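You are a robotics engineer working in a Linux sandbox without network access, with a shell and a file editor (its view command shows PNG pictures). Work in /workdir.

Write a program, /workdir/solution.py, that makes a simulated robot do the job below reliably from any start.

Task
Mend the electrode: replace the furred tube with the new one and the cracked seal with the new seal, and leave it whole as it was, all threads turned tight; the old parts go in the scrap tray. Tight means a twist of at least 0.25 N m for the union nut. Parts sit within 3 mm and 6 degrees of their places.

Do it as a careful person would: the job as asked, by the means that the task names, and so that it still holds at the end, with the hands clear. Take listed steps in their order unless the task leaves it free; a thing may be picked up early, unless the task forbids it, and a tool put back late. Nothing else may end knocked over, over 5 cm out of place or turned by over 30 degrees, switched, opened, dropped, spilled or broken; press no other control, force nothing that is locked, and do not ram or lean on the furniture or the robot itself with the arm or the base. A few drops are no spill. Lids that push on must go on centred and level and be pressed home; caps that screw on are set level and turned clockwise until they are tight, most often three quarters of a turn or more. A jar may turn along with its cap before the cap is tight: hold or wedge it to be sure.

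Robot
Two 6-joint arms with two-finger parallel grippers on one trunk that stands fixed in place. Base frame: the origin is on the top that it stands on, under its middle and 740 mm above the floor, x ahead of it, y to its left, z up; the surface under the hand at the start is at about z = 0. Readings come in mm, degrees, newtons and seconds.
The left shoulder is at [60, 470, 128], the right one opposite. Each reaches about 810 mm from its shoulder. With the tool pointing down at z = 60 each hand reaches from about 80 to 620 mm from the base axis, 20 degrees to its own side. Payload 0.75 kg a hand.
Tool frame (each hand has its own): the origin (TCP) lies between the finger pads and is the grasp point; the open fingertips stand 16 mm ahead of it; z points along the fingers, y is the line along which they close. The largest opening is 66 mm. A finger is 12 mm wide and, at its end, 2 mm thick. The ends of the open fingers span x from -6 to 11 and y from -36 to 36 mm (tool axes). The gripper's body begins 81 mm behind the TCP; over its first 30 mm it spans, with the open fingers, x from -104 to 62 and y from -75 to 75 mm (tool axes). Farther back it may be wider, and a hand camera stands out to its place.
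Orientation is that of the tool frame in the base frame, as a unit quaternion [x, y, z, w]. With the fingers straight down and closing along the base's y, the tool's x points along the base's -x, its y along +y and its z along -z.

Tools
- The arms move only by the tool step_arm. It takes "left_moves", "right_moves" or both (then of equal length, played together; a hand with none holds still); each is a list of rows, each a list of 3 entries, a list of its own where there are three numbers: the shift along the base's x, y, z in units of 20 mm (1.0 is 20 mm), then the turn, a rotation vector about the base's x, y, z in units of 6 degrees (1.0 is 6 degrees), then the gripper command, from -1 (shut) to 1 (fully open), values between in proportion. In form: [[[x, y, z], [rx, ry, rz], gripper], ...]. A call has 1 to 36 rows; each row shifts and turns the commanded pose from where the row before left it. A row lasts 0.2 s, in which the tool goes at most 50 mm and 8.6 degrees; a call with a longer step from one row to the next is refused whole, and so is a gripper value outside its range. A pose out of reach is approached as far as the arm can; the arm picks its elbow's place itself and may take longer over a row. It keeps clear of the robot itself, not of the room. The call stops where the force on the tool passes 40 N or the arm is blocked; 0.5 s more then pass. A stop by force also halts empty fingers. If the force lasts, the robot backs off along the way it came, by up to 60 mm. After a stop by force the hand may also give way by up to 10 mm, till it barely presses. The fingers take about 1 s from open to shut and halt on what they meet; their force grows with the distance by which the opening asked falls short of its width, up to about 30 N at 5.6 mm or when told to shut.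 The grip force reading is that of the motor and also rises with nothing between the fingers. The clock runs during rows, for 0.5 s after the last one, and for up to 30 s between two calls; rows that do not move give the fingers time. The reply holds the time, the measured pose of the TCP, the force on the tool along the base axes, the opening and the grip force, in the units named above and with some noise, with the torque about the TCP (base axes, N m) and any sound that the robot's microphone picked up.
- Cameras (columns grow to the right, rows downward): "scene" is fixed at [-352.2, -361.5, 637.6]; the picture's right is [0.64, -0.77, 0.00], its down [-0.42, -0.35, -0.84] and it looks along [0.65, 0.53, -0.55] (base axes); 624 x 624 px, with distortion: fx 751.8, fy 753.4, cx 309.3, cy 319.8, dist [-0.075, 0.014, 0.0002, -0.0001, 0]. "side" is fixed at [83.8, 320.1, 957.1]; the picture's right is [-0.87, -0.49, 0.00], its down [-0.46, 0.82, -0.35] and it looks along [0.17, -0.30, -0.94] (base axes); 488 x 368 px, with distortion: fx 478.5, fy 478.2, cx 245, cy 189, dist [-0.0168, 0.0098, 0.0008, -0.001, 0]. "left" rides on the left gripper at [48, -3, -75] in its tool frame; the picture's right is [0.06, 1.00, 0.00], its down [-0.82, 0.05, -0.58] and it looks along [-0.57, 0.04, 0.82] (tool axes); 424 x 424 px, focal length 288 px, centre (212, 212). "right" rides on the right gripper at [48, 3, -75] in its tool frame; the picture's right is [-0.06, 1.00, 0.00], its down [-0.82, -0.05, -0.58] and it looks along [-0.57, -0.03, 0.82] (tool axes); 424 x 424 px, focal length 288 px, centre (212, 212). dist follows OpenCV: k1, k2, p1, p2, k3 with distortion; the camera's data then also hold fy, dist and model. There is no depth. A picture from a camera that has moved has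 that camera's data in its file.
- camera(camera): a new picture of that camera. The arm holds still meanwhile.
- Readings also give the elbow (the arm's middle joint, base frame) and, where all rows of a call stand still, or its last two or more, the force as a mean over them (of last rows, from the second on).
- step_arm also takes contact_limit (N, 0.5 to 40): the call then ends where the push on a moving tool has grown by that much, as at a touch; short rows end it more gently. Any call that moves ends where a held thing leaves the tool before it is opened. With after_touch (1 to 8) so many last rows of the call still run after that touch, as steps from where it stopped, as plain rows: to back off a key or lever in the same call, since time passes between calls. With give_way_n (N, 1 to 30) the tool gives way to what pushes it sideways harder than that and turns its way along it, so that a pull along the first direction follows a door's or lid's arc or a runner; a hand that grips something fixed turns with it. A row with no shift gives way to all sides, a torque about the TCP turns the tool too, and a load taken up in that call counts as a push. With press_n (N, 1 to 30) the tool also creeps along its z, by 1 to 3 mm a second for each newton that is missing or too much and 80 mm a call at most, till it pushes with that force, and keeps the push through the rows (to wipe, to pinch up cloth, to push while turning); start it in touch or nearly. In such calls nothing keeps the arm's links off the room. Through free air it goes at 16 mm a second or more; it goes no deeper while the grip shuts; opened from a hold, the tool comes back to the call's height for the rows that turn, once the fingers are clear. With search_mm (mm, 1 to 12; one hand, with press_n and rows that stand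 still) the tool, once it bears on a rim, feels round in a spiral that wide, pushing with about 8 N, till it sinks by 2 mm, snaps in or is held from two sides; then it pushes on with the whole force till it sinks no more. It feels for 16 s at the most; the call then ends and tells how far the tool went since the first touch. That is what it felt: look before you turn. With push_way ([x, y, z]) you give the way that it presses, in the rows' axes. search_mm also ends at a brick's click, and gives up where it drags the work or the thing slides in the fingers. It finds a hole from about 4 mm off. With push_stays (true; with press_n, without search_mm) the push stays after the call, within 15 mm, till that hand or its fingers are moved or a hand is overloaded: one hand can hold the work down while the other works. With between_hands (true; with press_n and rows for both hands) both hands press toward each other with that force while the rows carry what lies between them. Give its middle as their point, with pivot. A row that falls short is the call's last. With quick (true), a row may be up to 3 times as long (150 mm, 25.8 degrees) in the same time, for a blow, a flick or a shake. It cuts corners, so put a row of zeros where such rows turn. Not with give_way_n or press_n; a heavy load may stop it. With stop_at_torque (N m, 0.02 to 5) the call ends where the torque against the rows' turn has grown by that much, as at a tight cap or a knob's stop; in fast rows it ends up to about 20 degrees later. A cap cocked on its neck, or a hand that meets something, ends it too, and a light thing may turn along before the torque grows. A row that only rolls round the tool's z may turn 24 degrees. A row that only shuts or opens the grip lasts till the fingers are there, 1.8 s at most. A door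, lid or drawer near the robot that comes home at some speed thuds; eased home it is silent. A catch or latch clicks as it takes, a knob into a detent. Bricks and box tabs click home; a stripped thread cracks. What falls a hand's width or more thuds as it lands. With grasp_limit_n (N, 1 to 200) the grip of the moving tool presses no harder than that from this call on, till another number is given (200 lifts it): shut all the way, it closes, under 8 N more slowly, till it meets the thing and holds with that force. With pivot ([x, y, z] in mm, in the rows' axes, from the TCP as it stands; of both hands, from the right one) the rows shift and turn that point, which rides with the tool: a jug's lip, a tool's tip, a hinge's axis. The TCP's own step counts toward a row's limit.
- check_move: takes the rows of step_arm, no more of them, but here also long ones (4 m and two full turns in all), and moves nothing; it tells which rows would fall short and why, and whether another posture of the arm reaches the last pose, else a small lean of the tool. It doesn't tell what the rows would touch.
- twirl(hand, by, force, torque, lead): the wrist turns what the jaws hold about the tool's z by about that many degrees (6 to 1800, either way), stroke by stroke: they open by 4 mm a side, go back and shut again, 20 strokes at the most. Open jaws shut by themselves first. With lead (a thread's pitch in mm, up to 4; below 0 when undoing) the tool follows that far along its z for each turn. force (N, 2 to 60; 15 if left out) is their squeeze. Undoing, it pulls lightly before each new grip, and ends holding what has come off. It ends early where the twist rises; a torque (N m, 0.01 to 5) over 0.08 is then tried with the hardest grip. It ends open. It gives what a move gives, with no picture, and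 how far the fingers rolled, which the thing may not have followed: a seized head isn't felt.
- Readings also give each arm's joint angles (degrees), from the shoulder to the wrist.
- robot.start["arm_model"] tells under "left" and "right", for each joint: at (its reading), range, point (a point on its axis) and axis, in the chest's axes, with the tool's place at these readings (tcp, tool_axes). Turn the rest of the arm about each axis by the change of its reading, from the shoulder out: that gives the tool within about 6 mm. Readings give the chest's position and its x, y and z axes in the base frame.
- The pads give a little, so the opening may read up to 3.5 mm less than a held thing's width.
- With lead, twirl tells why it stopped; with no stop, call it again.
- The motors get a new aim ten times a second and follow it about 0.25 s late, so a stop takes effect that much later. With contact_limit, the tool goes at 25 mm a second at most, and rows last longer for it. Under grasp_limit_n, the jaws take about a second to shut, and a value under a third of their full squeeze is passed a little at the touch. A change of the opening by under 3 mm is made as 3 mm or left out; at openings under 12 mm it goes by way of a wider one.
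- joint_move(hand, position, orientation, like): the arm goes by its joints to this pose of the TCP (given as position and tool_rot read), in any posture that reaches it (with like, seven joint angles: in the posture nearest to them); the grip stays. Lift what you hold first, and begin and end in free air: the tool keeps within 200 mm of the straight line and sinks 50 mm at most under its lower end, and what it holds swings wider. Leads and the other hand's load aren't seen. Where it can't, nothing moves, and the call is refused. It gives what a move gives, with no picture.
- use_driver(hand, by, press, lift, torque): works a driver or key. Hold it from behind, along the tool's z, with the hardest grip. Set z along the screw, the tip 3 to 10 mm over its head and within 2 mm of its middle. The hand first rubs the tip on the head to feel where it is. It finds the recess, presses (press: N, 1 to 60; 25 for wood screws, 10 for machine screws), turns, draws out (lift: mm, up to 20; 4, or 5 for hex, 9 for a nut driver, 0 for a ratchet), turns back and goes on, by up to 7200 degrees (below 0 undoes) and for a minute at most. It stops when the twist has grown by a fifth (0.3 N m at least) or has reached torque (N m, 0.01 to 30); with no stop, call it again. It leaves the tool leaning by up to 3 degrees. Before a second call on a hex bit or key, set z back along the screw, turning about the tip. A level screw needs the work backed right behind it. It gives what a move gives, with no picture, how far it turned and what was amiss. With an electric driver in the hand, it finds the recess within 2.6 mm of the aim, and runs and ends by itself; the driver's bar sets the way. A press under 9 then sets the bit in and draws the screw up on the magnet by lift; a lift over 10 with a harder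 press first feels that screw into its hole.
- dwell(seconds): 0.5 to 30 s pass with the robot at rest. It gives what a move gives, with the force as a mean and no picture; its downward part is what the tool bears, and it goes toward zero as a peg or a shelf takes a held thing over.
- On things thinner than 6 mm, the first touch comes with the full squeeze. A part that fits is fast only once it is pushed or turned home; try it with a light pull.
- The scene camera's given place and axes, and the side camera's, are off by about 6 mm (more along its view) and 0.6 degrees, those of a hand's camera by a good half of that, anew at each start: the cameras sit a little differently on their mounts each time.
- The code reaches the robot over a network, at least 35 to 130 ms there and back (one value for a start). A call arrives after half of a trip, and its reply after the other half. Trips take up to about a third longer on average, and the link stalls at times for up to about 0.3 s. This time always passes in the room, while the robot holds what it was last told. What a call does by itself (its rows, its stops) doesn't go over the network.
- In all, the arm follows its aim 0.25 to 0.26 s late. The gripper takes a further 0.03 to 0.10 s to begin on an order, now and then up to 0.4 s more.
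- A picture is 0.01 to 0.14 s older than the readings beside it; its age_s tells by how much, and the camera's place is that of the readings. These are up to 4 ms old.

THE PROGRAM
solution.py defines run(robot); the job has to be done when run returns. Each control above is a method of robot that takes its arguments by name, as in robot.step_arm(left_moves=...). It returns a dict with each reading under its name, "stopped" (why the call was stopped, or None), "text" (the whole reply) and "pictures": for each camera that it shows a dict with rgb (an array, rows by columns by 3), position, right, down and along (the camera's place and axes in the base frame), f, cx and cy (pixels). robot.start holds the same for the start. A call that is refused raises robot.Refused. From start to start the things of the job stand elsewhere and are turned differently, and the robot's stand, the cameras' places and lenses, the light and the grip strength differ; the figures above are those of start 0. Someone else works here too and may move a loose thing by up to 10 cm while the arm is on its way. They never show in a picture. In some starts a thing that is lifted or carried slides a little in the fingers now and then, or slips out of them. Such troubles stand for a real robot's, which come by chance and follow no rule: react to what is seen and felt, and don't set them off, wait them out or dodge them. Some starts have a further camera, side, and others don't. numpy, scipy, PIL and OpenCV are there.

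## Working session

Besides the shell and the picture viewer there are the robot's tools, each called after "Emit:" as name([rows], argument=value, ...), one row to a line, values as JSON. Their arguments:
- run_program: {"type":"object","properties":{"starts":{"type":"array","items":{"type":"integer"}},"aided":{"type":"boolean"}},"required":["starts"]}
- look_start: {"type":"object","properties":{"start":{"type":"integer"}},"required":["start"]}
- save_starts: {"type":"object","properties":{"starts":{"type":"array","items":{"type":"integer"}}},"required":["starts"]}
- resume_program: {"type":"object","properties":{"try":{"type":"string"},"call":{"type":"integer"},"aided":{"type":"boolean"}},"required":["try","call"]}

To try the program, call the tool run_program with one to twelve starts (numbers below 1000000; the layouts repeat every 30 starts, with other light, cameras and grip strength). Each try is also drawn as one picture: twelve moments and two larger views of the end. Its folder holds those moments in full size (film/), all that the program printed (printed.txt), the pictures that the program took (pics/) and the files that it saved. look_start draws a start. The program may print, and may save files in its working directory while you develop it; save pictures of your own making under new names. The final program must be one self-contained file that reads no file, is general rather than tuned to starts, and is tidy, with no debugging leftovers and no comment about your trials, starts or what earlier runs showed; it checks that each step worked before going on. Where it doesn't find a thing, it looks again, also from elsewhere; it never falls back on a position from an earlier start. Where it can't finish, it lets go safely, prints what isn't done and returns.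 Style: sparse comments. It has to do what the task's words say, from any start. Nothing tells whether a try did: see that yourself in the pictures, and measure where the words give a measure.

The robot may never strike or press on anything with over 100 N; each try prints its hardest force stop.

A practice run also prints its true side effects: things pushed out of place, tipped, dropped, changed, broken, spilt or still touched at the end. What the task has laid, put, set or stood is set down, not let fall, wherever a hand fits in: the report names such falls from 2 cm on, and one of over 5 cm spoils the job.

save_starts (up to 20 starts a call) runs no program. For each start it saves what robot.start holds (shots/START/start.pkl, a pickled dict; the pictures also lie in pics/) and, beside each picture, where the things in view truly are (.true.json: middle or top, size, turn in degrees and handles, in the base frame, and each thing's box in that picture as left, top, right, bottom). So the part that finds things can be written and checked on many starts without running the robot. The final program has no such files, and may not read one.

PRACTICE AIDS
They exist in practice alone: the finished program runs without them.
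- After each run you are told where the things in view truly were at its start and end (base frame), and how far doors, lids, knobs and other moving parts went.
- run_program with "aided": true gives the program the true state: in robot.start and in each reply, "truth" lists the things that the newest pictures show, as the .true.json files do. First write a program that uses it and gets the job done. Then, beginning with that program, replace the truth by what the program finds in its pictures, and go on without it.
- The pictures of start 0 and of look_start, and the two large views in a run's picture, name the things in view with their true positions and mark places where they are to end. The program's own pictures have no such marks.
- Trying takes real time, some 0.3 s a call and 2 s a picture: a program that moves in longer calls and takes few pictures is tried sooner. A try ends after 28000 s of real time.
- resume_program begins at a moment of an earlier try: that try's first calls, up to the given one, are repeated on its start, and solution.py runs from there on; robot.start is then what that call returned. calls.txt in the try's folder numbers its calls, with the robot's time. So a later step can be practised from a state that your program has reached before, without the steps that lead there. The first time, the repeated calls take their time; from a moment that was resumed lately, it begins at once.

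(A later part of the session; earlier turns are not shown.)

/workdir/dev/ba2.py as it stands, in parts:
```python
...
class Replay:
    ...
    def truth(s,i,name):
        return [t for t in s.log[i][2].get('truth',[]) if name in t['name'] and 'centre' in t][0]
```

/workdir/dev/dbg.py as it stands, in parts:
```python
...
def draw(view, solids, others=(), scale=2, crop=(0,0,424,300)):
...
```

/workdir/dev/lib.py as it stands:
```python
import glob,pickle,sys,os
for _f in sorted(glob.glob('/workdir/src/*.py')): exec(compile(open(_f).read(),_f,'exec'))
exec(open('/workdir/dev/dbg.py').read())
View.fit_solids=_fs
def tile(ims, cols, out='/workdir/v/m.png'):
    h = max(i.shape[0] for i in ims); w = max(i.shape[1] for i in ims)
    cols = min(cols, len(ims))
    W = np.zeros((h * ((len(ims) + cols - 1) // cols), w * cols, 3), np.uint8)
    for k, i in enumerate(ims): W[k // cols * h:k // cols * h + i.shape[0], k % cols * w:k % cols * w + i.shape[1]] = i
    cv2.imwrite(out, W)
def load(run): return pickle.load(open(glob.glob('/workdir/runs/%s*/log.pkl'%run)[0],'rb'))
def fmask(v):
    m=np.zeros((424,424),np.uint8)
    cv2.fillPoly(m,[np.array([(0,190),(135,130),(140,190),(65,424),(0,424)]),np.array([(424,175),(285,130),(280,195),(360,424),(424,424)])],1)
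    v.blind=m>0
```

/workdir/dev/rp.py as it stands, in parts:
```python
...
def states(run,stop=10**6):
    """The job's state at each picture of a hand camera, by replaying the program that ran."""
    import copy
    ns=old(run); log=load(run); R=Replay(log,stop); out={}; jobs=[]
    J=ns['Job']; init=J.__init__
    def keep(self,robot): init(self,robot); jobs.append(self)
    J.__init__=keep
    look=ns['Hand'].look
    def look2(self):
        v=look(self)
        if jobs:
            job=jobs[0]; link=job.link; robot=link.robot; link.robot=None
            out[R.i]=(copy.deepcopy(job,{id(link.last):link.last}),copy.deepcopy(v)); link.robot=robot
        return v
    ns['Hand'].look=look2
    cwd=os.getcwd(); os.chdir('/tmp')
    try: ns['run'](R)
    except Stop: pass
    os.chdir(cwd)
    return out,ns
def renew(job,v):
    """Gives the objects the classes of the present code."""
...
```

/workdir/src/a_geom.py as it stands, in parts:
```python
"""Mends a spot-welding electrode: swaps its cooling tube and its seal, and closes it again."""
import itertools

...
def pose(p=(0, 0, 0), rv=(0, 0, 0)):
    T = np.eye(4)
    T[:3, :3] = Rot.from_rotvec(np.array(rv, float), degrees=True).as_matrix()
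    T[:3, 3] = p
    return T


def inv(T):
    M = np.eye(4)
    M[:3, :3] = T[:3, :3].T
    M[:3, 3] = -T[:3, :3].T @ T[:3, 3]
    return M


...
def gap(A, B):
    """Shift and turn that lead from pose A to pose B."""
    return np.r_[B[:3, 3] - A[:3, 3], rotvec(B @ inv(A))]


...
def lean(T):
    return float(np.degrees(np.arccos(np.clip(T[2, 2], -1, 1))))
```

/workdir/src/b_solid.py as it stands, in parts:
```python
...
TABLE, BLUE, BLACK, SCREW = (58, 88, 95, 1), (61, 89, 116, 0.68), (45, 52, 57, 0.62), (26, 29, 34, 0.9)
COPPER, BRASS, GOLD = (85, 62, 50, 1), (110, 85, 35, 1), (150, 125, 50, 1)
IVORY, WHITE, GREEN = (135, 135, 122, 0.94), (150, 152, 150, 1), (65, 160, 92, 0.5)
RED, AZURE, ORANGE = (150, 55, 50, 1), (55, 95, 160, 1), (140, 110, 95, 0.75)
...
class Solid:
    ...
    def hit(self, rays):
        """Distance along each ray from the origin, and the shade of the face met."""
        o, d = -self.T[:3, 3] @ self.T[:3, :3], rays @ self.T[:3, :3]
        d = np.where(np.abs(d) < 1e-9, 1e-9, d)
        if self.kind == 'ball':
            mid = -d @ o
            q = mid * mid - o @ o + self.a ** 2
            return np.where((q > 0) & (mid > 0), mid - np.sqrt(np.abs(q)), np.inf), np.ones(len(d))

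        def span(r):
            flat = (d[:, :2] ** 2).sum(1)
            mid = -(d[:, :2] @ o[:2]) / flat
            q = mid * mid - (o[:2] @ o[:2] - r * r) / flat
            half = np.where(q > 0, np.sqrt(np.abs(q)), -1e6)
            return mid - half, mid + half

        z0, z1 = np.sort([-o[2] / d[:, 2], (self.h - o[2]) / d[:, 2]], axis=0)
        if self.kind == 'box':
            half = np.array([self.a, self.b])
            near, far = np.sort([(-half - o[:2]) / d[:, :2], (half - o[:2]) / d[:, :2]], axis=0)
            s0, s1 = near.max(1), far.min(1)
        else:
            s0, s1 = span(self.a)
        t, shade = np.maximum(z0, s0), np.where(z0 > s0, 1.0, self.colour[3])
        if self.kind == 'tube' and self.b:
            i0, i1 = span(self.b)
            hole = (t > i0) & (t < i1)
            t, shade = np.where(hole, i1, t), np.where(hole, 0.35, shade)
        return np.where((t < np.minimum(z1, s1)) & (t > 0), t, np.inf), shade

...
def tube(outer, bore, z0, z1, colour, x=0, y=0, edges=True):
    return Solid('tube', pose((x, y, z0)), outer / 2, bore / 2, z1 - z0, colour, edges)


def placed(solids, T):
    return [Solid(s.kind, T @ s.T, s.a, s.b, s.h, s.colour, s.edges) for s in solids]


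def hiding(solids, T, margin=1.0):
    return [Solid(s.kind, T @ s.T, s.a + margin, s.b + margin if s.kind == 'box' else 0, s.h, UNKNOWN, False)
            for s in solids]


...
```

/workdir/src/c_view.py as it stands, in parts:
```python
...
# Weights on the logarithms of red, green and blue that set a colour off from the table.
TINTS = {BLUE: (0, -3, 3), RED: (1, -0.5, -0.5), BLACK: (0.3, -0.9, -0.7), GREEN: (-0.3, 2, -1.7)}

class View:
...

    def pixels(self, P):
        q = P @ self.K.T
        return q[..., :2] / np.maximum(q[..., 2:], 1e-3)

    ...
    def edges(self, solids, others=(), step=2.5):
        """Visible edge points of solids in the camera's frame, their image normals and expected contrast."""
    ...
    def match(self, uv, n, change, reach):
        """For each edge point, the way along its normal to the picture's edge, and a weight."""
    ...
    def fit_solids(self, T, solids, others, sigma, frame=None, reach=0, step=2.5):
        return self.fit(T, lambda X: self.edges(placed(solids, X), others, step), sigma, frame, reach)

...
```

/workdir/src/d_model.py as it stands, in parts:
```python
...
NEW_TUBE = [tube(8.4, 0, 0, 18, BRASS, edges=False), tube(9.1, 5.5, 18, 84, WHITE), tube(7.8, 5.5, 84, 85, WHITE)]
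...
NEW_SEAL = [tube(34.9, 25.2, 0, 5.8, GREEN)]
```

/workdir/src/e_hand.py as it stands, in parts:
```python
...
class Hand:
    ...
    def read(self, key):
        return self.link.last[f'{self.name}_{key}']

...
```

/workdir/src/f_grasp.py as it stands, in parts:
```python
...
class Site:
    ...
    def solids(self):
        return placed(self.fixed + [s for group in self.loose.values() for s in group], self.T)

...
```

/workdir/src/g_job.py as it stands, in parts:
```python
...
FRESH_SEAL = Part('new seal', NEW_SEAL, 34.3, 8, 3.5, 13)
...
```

View /workdir/v/m.png

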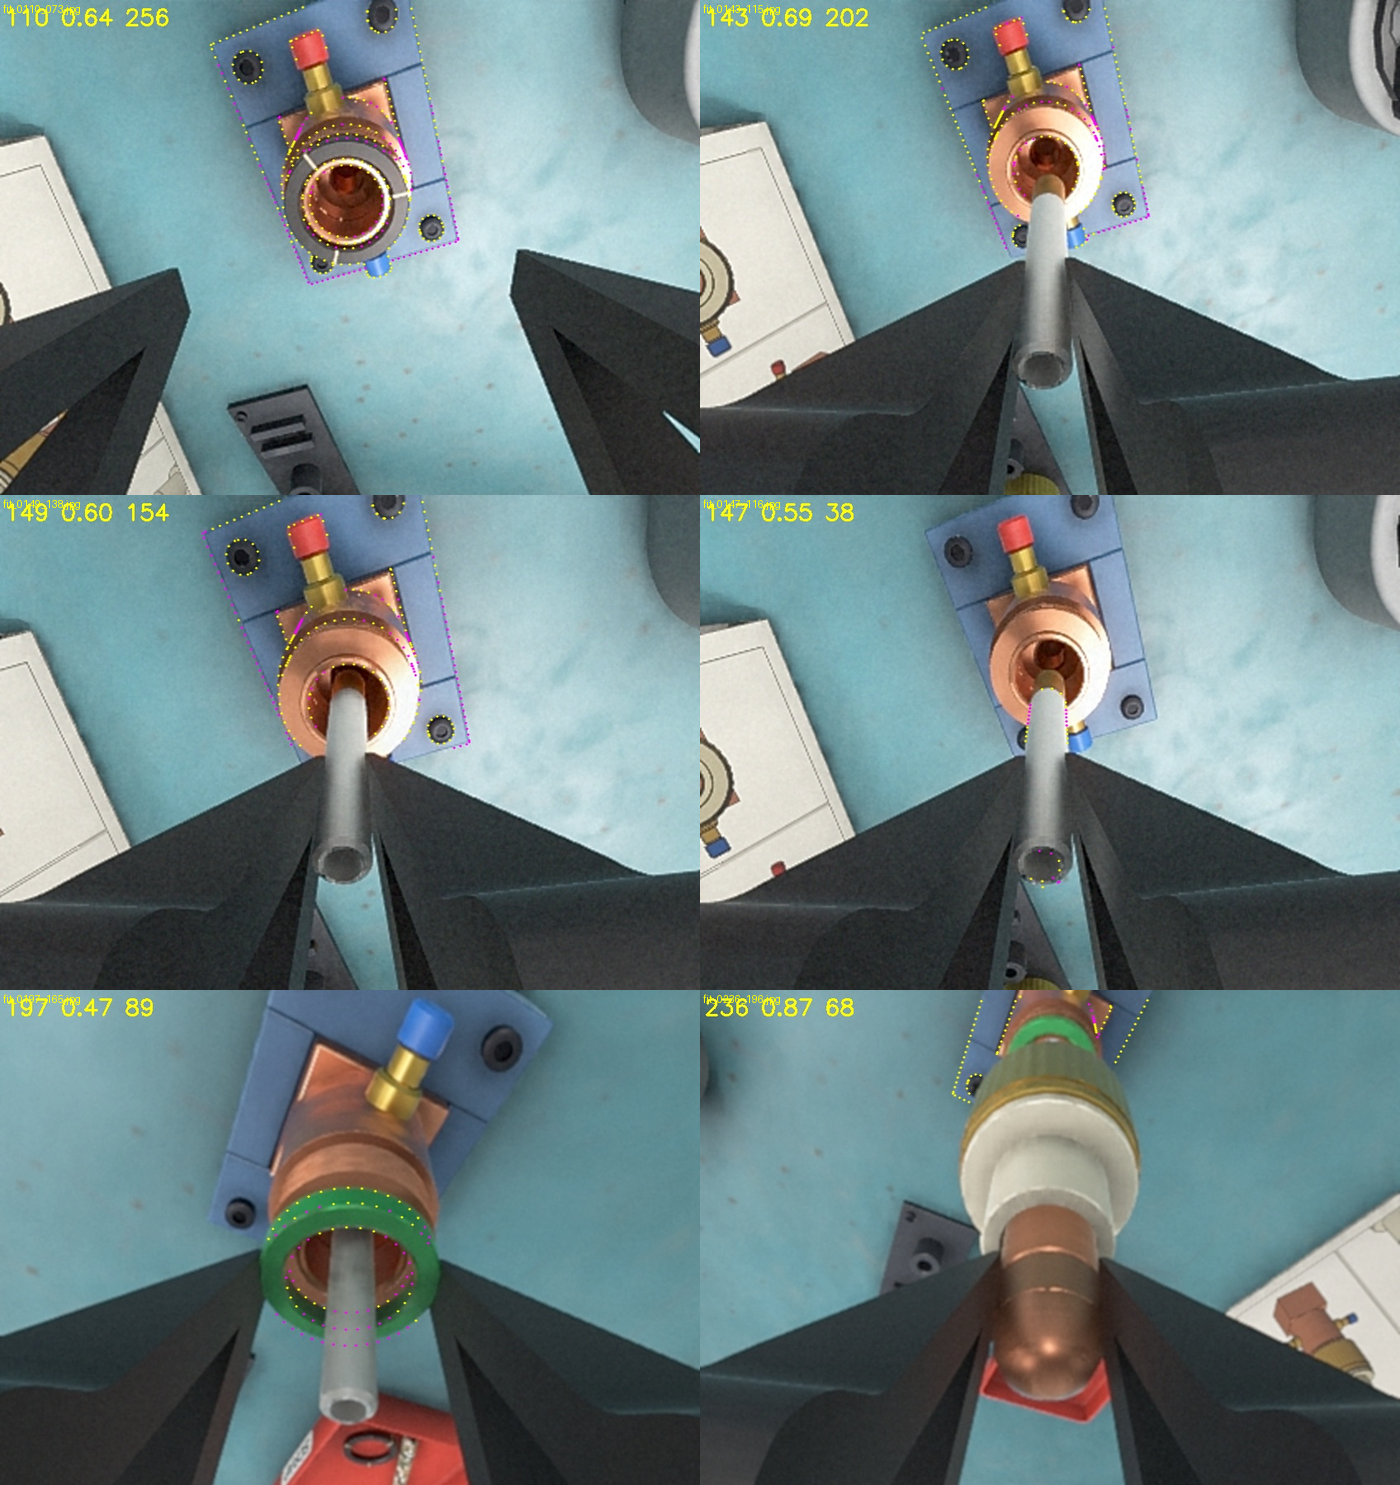

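```bash
cd /workdir/dev; cat > t3.py <<'E'
from rp import *
S,ns=states('021_start0')
pickle.dump({k:S[k][1].rgb for k in S},open('/tmp/x.pkl','wb'))
ims=[]
for k in (171,182,187,197,205):
    job,v=renew(*S[k])
    crop=v.rgb[60:240,130:310] if k!=171 else v.rgb[0:180,130:310]
    ims.append(cv2.resize((255*(crop/255.)**0.7).astype(np.uint8),None,fx=3.5,fy=3.5,interpolation=cv2.INTER_CUBIC)[...,::-1])
    if k==197:
        g=np.log(cv2.GaussianBlur(crop.astype(np.float32),(0,0),0.6)+15)@TINTS[GREEN]
        ims.append(cv2.cvtColor(cv2.resize(np.clip(g*150+60,0,255).astype(np.uint8),None,fx=3.5,fy=3.5,interpolation=cv2.INTER_CUBIC),cv2.COLOR_GRAY2BGR))
tile(ims,3)
E
python t3.py 2>&1 | grep -v '^ \|Trace\|old.Tr'
```

```text
(no output)
```

View /workdir/v/m.png

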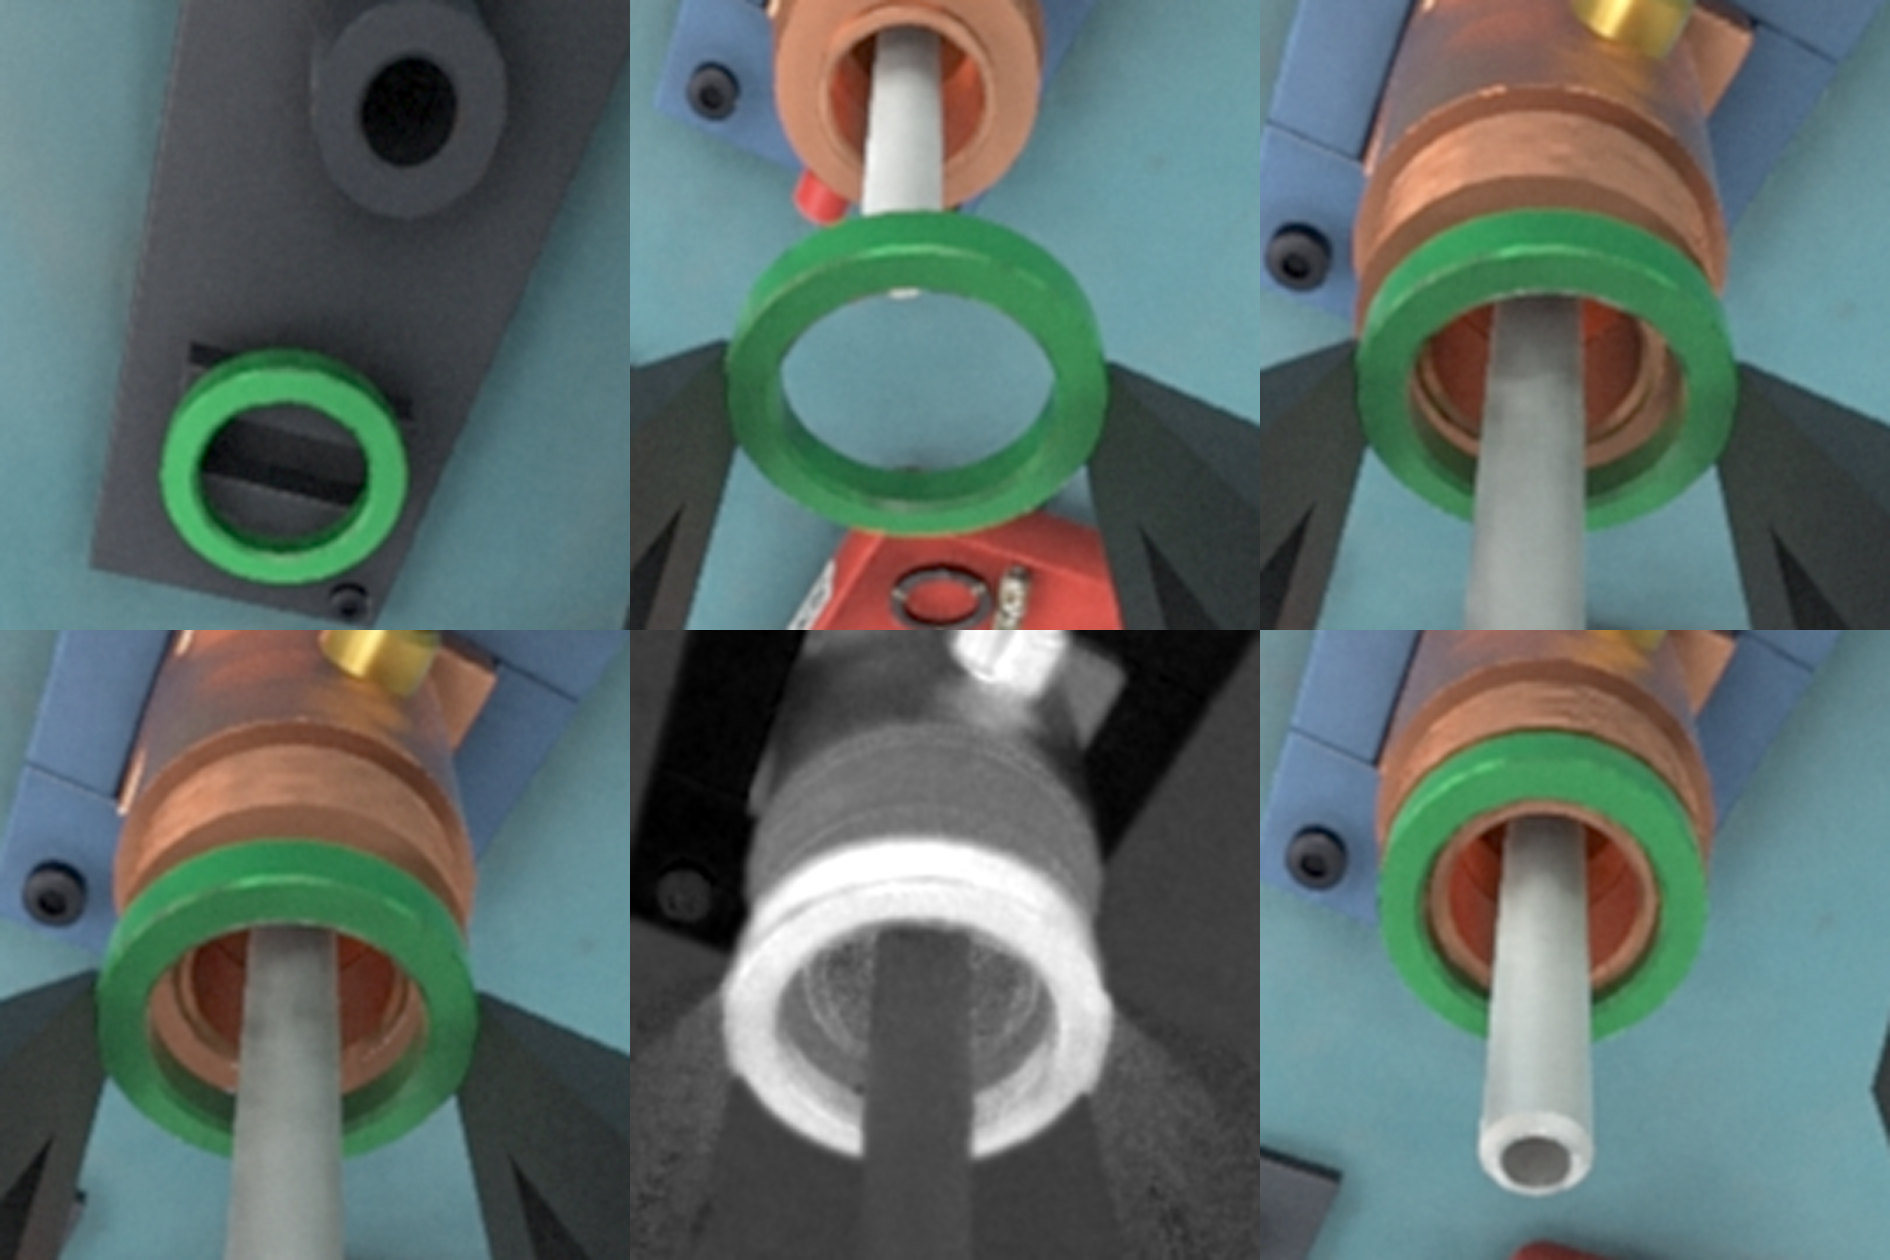

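```bash
cd /workdir; python - <<'E'
p='src/c_view.py'; s=open(p).read()
s=s.replace('''    def pixels(self, P):''','''    def greenness(self):
        tone = np.log(self.img + 15)
        return np.clip((tone[..., 1] - np.maximum(tone[..., 0], tone[..., 2]) - 0.05) / 0.35, 0, 1)

    def showing(self, solids):
        """The view in which these solids stand out best: for green ones, all else takes the table's colour."""
        if solids[0].colour != GREEN:
            return self
        view = copy.copy(self)
        view.img = (self.greenness()[..., None] * np.subtract(GREEN, TABLE)[:3] + TABLE[:3]).astype(np.float32)
        return view

    def pixels(self, P):''',1)
s=s.replace(", GREEN: (-0.3, 2, -1.7)}","}")
open(p,'w').write(s)
p='src/a_geom.py'; s=open(p).read()
s=s.replace("import itertools","import copy\nimport itertools"); open(p,'w').write(s)
p='src/b_solid.py'; s=open(p).read()
s=s.replace("(65, 160, 92, 0.5)","(65, 160, 92, 1)"); open(p,'w').write(s)
E
cd dev; cat > t3.py <<'E'
from rp import *
S,ns=states('021_start0')
log=load('021_start0')
ims=[]
for k in (171,173,182,185,187,197,205):
    job,v=renew(*S[k]); hand=job.active
    site=job.stand if k<180 else job.holder
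    g=v.showing(NEW_SEAL)
    others=[] if k<180 else hiding(NEW_TUBE,inv(v.T)@site.T@pose((0,0,40)),2)
    if job.held:
        C,pad=inv(hand.mount),pose(FRESH_SEAL.pad); G0=S[182][0].held.G
        for swing in (0,8,-8):
            G=pad@pose(rv=(0,swing,0))@inv(pad)@G0
            T,sh,c=g.fit_solids(C@G,NEW_SEAL,others,(3,1,3,1.5,8,0.5),frame=C@pad,step=1.2)
            print(k,round(sh,2),c,gap(G0,hand.mount@T).round(2),(v.T@T)[:3,3].round(1),lean(v.T@T))
    else:
        T=inv(v.T)@site.T@(pose((0,-50,14)) if k<180 else pose((0,0,82)))
        T,sh,c=g.fit_solids(T,NEW_SEAL,others,(5,5,4,8,8,0.01),frame=T,reach=20,step=1.2)
        print(k,round(sh,2),c,(inv(site.T)@v.T@T)[:3,3].round(1),lean(v.T@T))
    print(truth(log[k][2],'new seal'))
    g.rgb=v.rgb
    ims.append(draw(g,placed(NEW_SEAL,T),others,scale=3,crop=(130,30,310,240)))
tile(ims[:1]+ims[2:],3)
E
python t3.py 2>&1 | grep -v '^ \|Trace\|old.Tr'
```

```text
171 0.61 119 [ -1.2 -47.9  16.7] 1.6867139311238188
['new seal [190.0, -112.0, 17.0] t0']
173 0.58 113 [ -0.1 -49.   14.3] 1.1969081456791337
['new seal [190.0, -112.0, 17.0] t0']
182 0.39 58 [-0.54  0.04  2.22  0.05 -1.71 -0.  ] [215.1 103.2 141.4] 1.4314284857579884
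182 0.42 63 [-0.13  0.03  1.07 -0.4   1.53 -0.02] [214.8 103.8 142.4] 1.854583840982432
182 0.4 60 [-0.61  0.02  2.51  0.04 -2.8  -0.  ] [215.1 103.1 141.1] 2.5223360429780244
['new seal [212.0, 103.0, 148.0] t2']
185 0.42 61 [-0.31  0.05  1.28 -0.66  0.32  0.02] [214.1 101.7 132.6] 1.341705831354801
185 0.43 63 [-0.24  0.04  1.11 -0.66  0.77 -0.03] [214.1 101.8 132.8] 1.7740030615876714
185 0.39 57 [-0.74  0.13  2.52 -0.81 -3.33  0.07] [214.5 101.1 131.5] 2.402478542809606
['new seal [211.0, 101.0, 137.0] t2']
187 0.54 57 [-0.15 -0.01  1.76 -0.32 -1.92  0.01] [214.3 102.5  85.8] 0.8712764188589323
187 0.55 57 [ 0.03  0.01  1.12 -0.14  0.67 -0.01] [214.2 102.8  86.4] 1.7314933711663414
187 0.52 55 [-0.18 -0.01  1.83 -0.31 -2.14  0.03] [214.3 102.5  85.7] 1.08897475152658
['new seal [211.0, 101.0, 90.0] t2']
197 0.5 53 [-0.08  0.13  1.32  0.45  0.36 -0.01] [212.8 102.8  89.7] 3.3209144259076298
197 0.51 53 [0.17 0.09 0.76 0.27 1.74 0.01] [212.7 103.1  90.2] 4.667255481560811
197 0.51 55 [-0.36  0.13  2.04  0.47 -2.01 -0.04] [213.  102.4  89.1] 1.0871047772507927
['new seal [209.0, 102.0, 94.0] t3']
205 0.81 106 [ 0.4 -0.9 81.2] 2.3998156432785342
['new seal [210.0, 100.0, 85.0] t0']
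```

View /workdir/v/m.png

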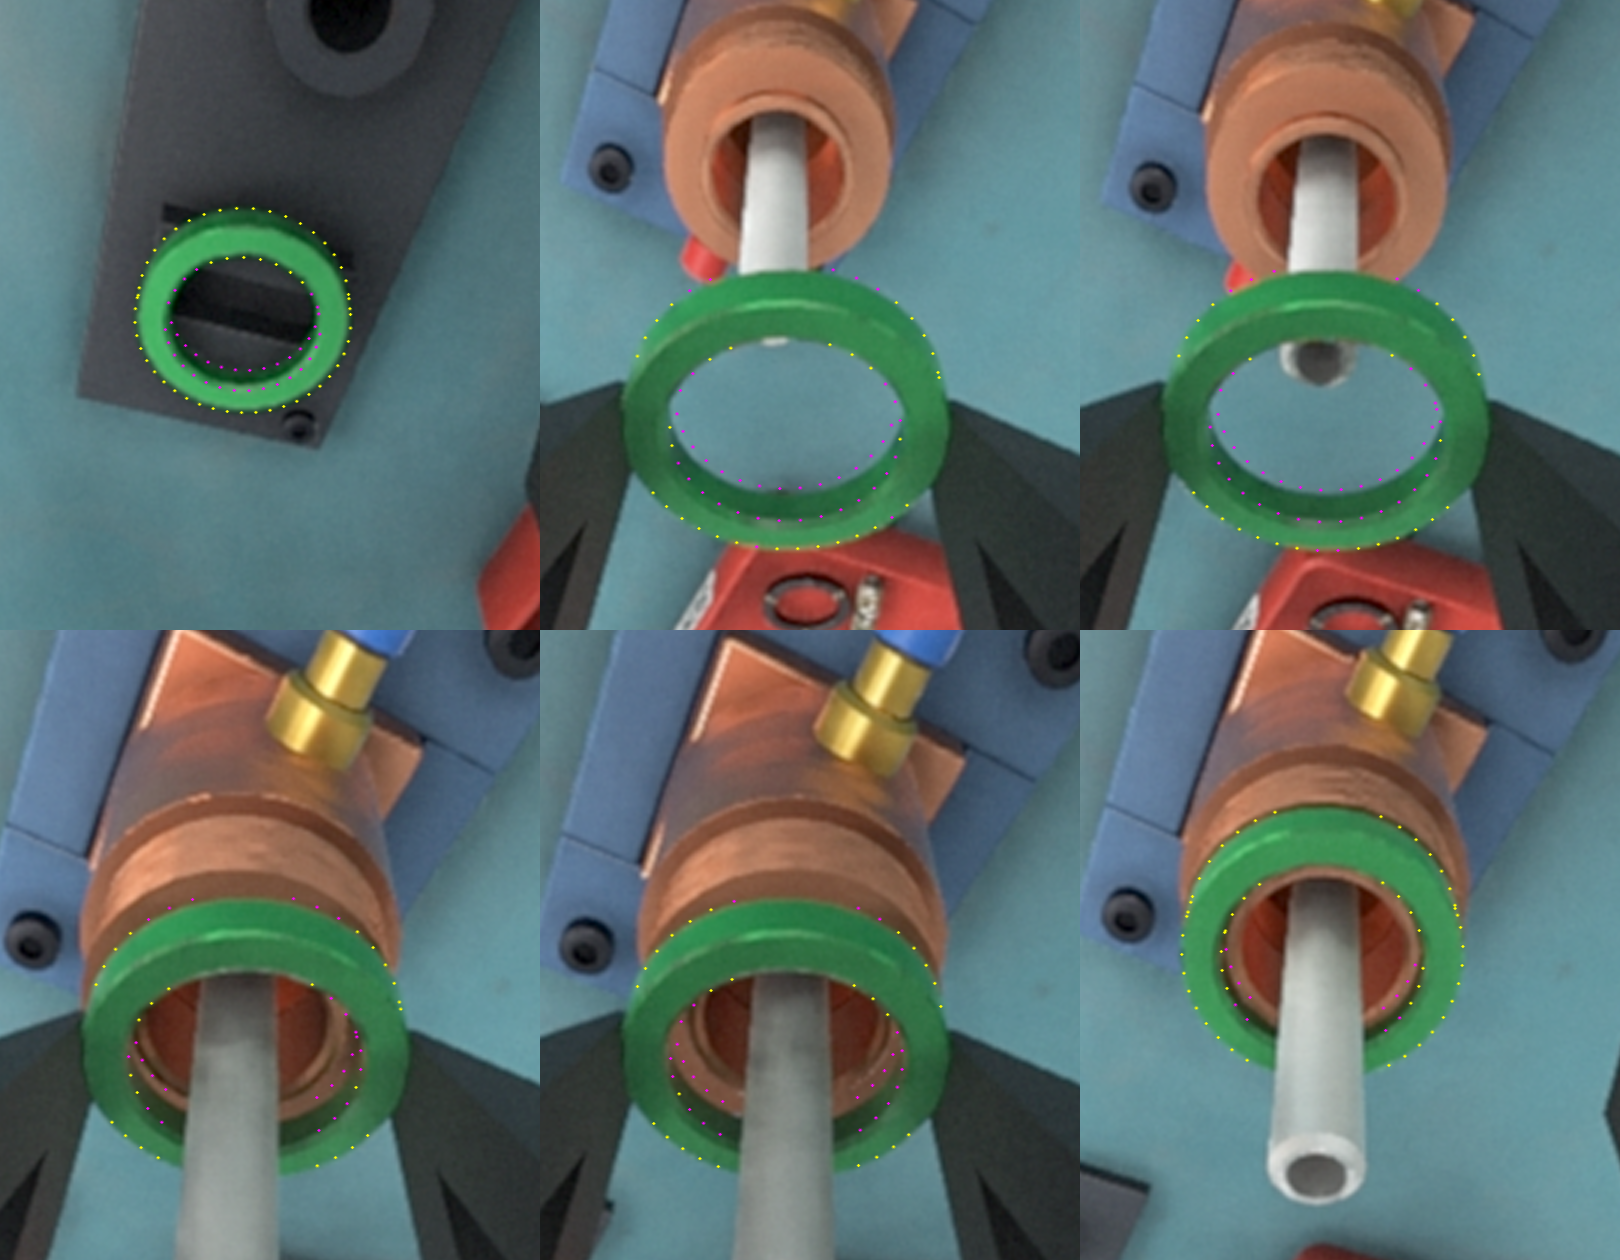

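```bash
cd /workdir; python - <<'E'
p='src/b_solid.py'; s=open(p).read()
s=s.replace("np.where(hole, 0.35, shade)","np.where(hole & (self.colour != GREEN), 0.35, shade)"); open(p,'w').write(s)
E
cd dev; cat > t4.py <<'E'
from rp import *
S,ns=states('021_start0')
log=load('021_start0')
cases=[]
for k in (171,173,182,185,187,197,205):
    job,v=renew(*S[k]); cases.append((k,job,v,v.showing(NEW_SEAL)))
def go(M,verbose=False):
  out=[]
  for k,job,v,g in cases:
    hand=job.active; site=job.stand if k<180 else job.holder
    others=[] if k<180 else hiding(NEW_TUBE,inv(v.T)@site.T@pose((0,0,40)),2)
    if job.held:
        C,pad=inv(hand.mount),pose(FRESH_SEAL.pad); G0=S[182][0].held.G
        T,sh,c=g.fit_solids(C@G0,M,others,(3,1,3,1.5,8,0.5),frame=C@pad,step=1.2)
        if verbose: print(k,round(sh,2),c,gap(G0,hand.mount@T).round(2),(v.T@T)[:3,3].round(1),lean(v.T@T),truth(log[k][2],'new seal'))
    else:
        T=inv(v.T)@site.T@(pose((0,-50,14)) if k<180 else pose((0,0,82)))
        T,sh,c=g.fit_solids(T,M,others,(5,5,4,8,8,0.01),frame=T,reach=20,step=1.2)
        if verbose: print(k,round(sh,2),c,(inv(site.T)@v.T@T)[:3,3].round(1),lean(v.T@T))
    P,n,ch=g.edges(placed(M,T),others,1.2); s,w=g.match(g.pixels(P),n,ch,2.5); out.append(np.sqrt(np.mean(np.minimum(s**2,2))))
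  return np.mean(out)
res=[]
for od,idd,c in itertools.product((34.6,35,35.4),(25,25.4,25.8,26.2),(0.3,0.6,0.9,1.2)):
    res.append((go([tube(od,idd,c,6-c,GREEN)]),od,idd,c))
res.sort(); print(res[:8]); _,od,idd,c=res[0]; go([tube(od,idd,c,6-c,GREEN)],True)
E
python t4.py 2>&1 | grep -v '^ \|Trace\|old.Tr'
```

```text
[(np.float64(0.7083499490660667), 35, 26.2, 0.6), (np.float64(0.7093931585730484), 34.6, 26.2, 0.6), (np.float64(0.7100169588459541), 35, 25.8, 0.9), (np.float64(0.7114835378040391), 35.4, 26.2, 0.9), (np.float64(0.7201169810040098), 34.6, 25.8, 0.6), (np.float64(0.7216621255657093), 34.6, 25.8, 0.9), (np.float64(0.7247584665959265), 34.6, 25.4, 0.9), (np.float64(0.7296525468365641), 34.6, 26.2, 0.3)]
171 0.61 101 [ -1.3 -47.5  17.5] 3.299774572775311
173 0.61 101 [ -0.1 -48.9  14.5] 2.569784909921762
182 0.97 111 [ 0.11 -0.03  0.41  0.    0.06 -0.  ] [214.6 104.1 143. ] 0.34319716800373073 ['new seal [212.0, 103.0, 148.0] t2']
185 0.92 103 [-0.02 -0.02  0.42 -0.05 -0.57  0.  ] [213.9 102.1 133.4] 0.4761462844140769 ['new seal [211.0, 101.0, 137.0] t2']
187 0.76 63 [ 0.51  0.08 -0.06 -0.22  0.99  0.01] [214.  103.5  87.4] 2.0543081753498185 ['new seal [211.0, 101.0, 90.0] t2']
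197 0.78 65 [ 0.56  0.06 -0.21 -0.12  1.37  0.  ] [212.4 103.6  91.1] 4.280019727628475 ['new seal [209.0, 102.0, 94.0] t3']
205 0.82 99 [ 0.3 -0.7 82. ] 0.5900447863027559
```

```bash
cd /workdir; python - <<'E'
p='src/c_view.py'; s=open(p).read()
s=s.replace('''        tone = np.log(self.img + 15)
        return np.clip((tone[..., 1] - np.maximum(tone[..., 0], tone[..., 2]) - 0.05) / 0.35, 0, 1)
''','''        red, green, blue = cv2.split(self.img)
        return np.maximum(green - np.maximum(red, blue), -10) / 50
''')
open(p,'w').write(s)
E
cd dev; python t4.py 2>&1 | grep -v '^ \|Trace\|old.Tr'
```

```text
[(np.float64(0.5331427497862989), 35.4, 26.2, 0.6), (np.float64(0.5413487612494083), 34.6, 25.8, 0.6), (np.float64(0.5440850265895864), 35, 26.2, 0.6), (np.float64(0.5503182439091774), 35, 25.8, 0.6), (np.float64(0.557177957977127), 34.6, 25.4, 0.9), (np.float64(0.5615985877612711), 35.4, 25.8, 0.9), (np.float64(0.5619491085694291), 35, 25.4, 0.9), (np.float64(0.5732156381247302), 34.6, 26.2, 0.3)]
171 0.9 151 [ -0.4 -51.   11.3] 0.5498494696848724
173 0.87 146 [  0.3 -50.4  12.6] 1.064899919185178
182 0.97 114 [-0.19  0.02  1.03  0.06  0.1  -0.  ] [214.8 103.8 142.4] 0.38563128383333956 ['new seal [212.0, 103.0, 148.0] t2']
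185 0.96 108 [-0.27  0.04  1.05 -0.12 -0.23  0.  ] [214.1 101.8 132.8] 0.763817310676759 ['new seal [211.0, 101.0, 137.0] t2']
187 0.88 75 [ 0.01  0.06  0.71  0.03  0.32 -0.  ] [214.2 102.9  86.8] 1.3984311162395164 ['new seal [211.0, 101.0, 90.0] t2']
197 0.86 72 [0.12 0.07 0.48 0.01 0.7  0.  ] [212.7 103.1  90.5] 3.6088172432685517 ['new seal [209.0, 102.0, 94.0] t3']
205 0.86 103 [ 0.6 -1.2 80.9] 0.22029065109755258
```

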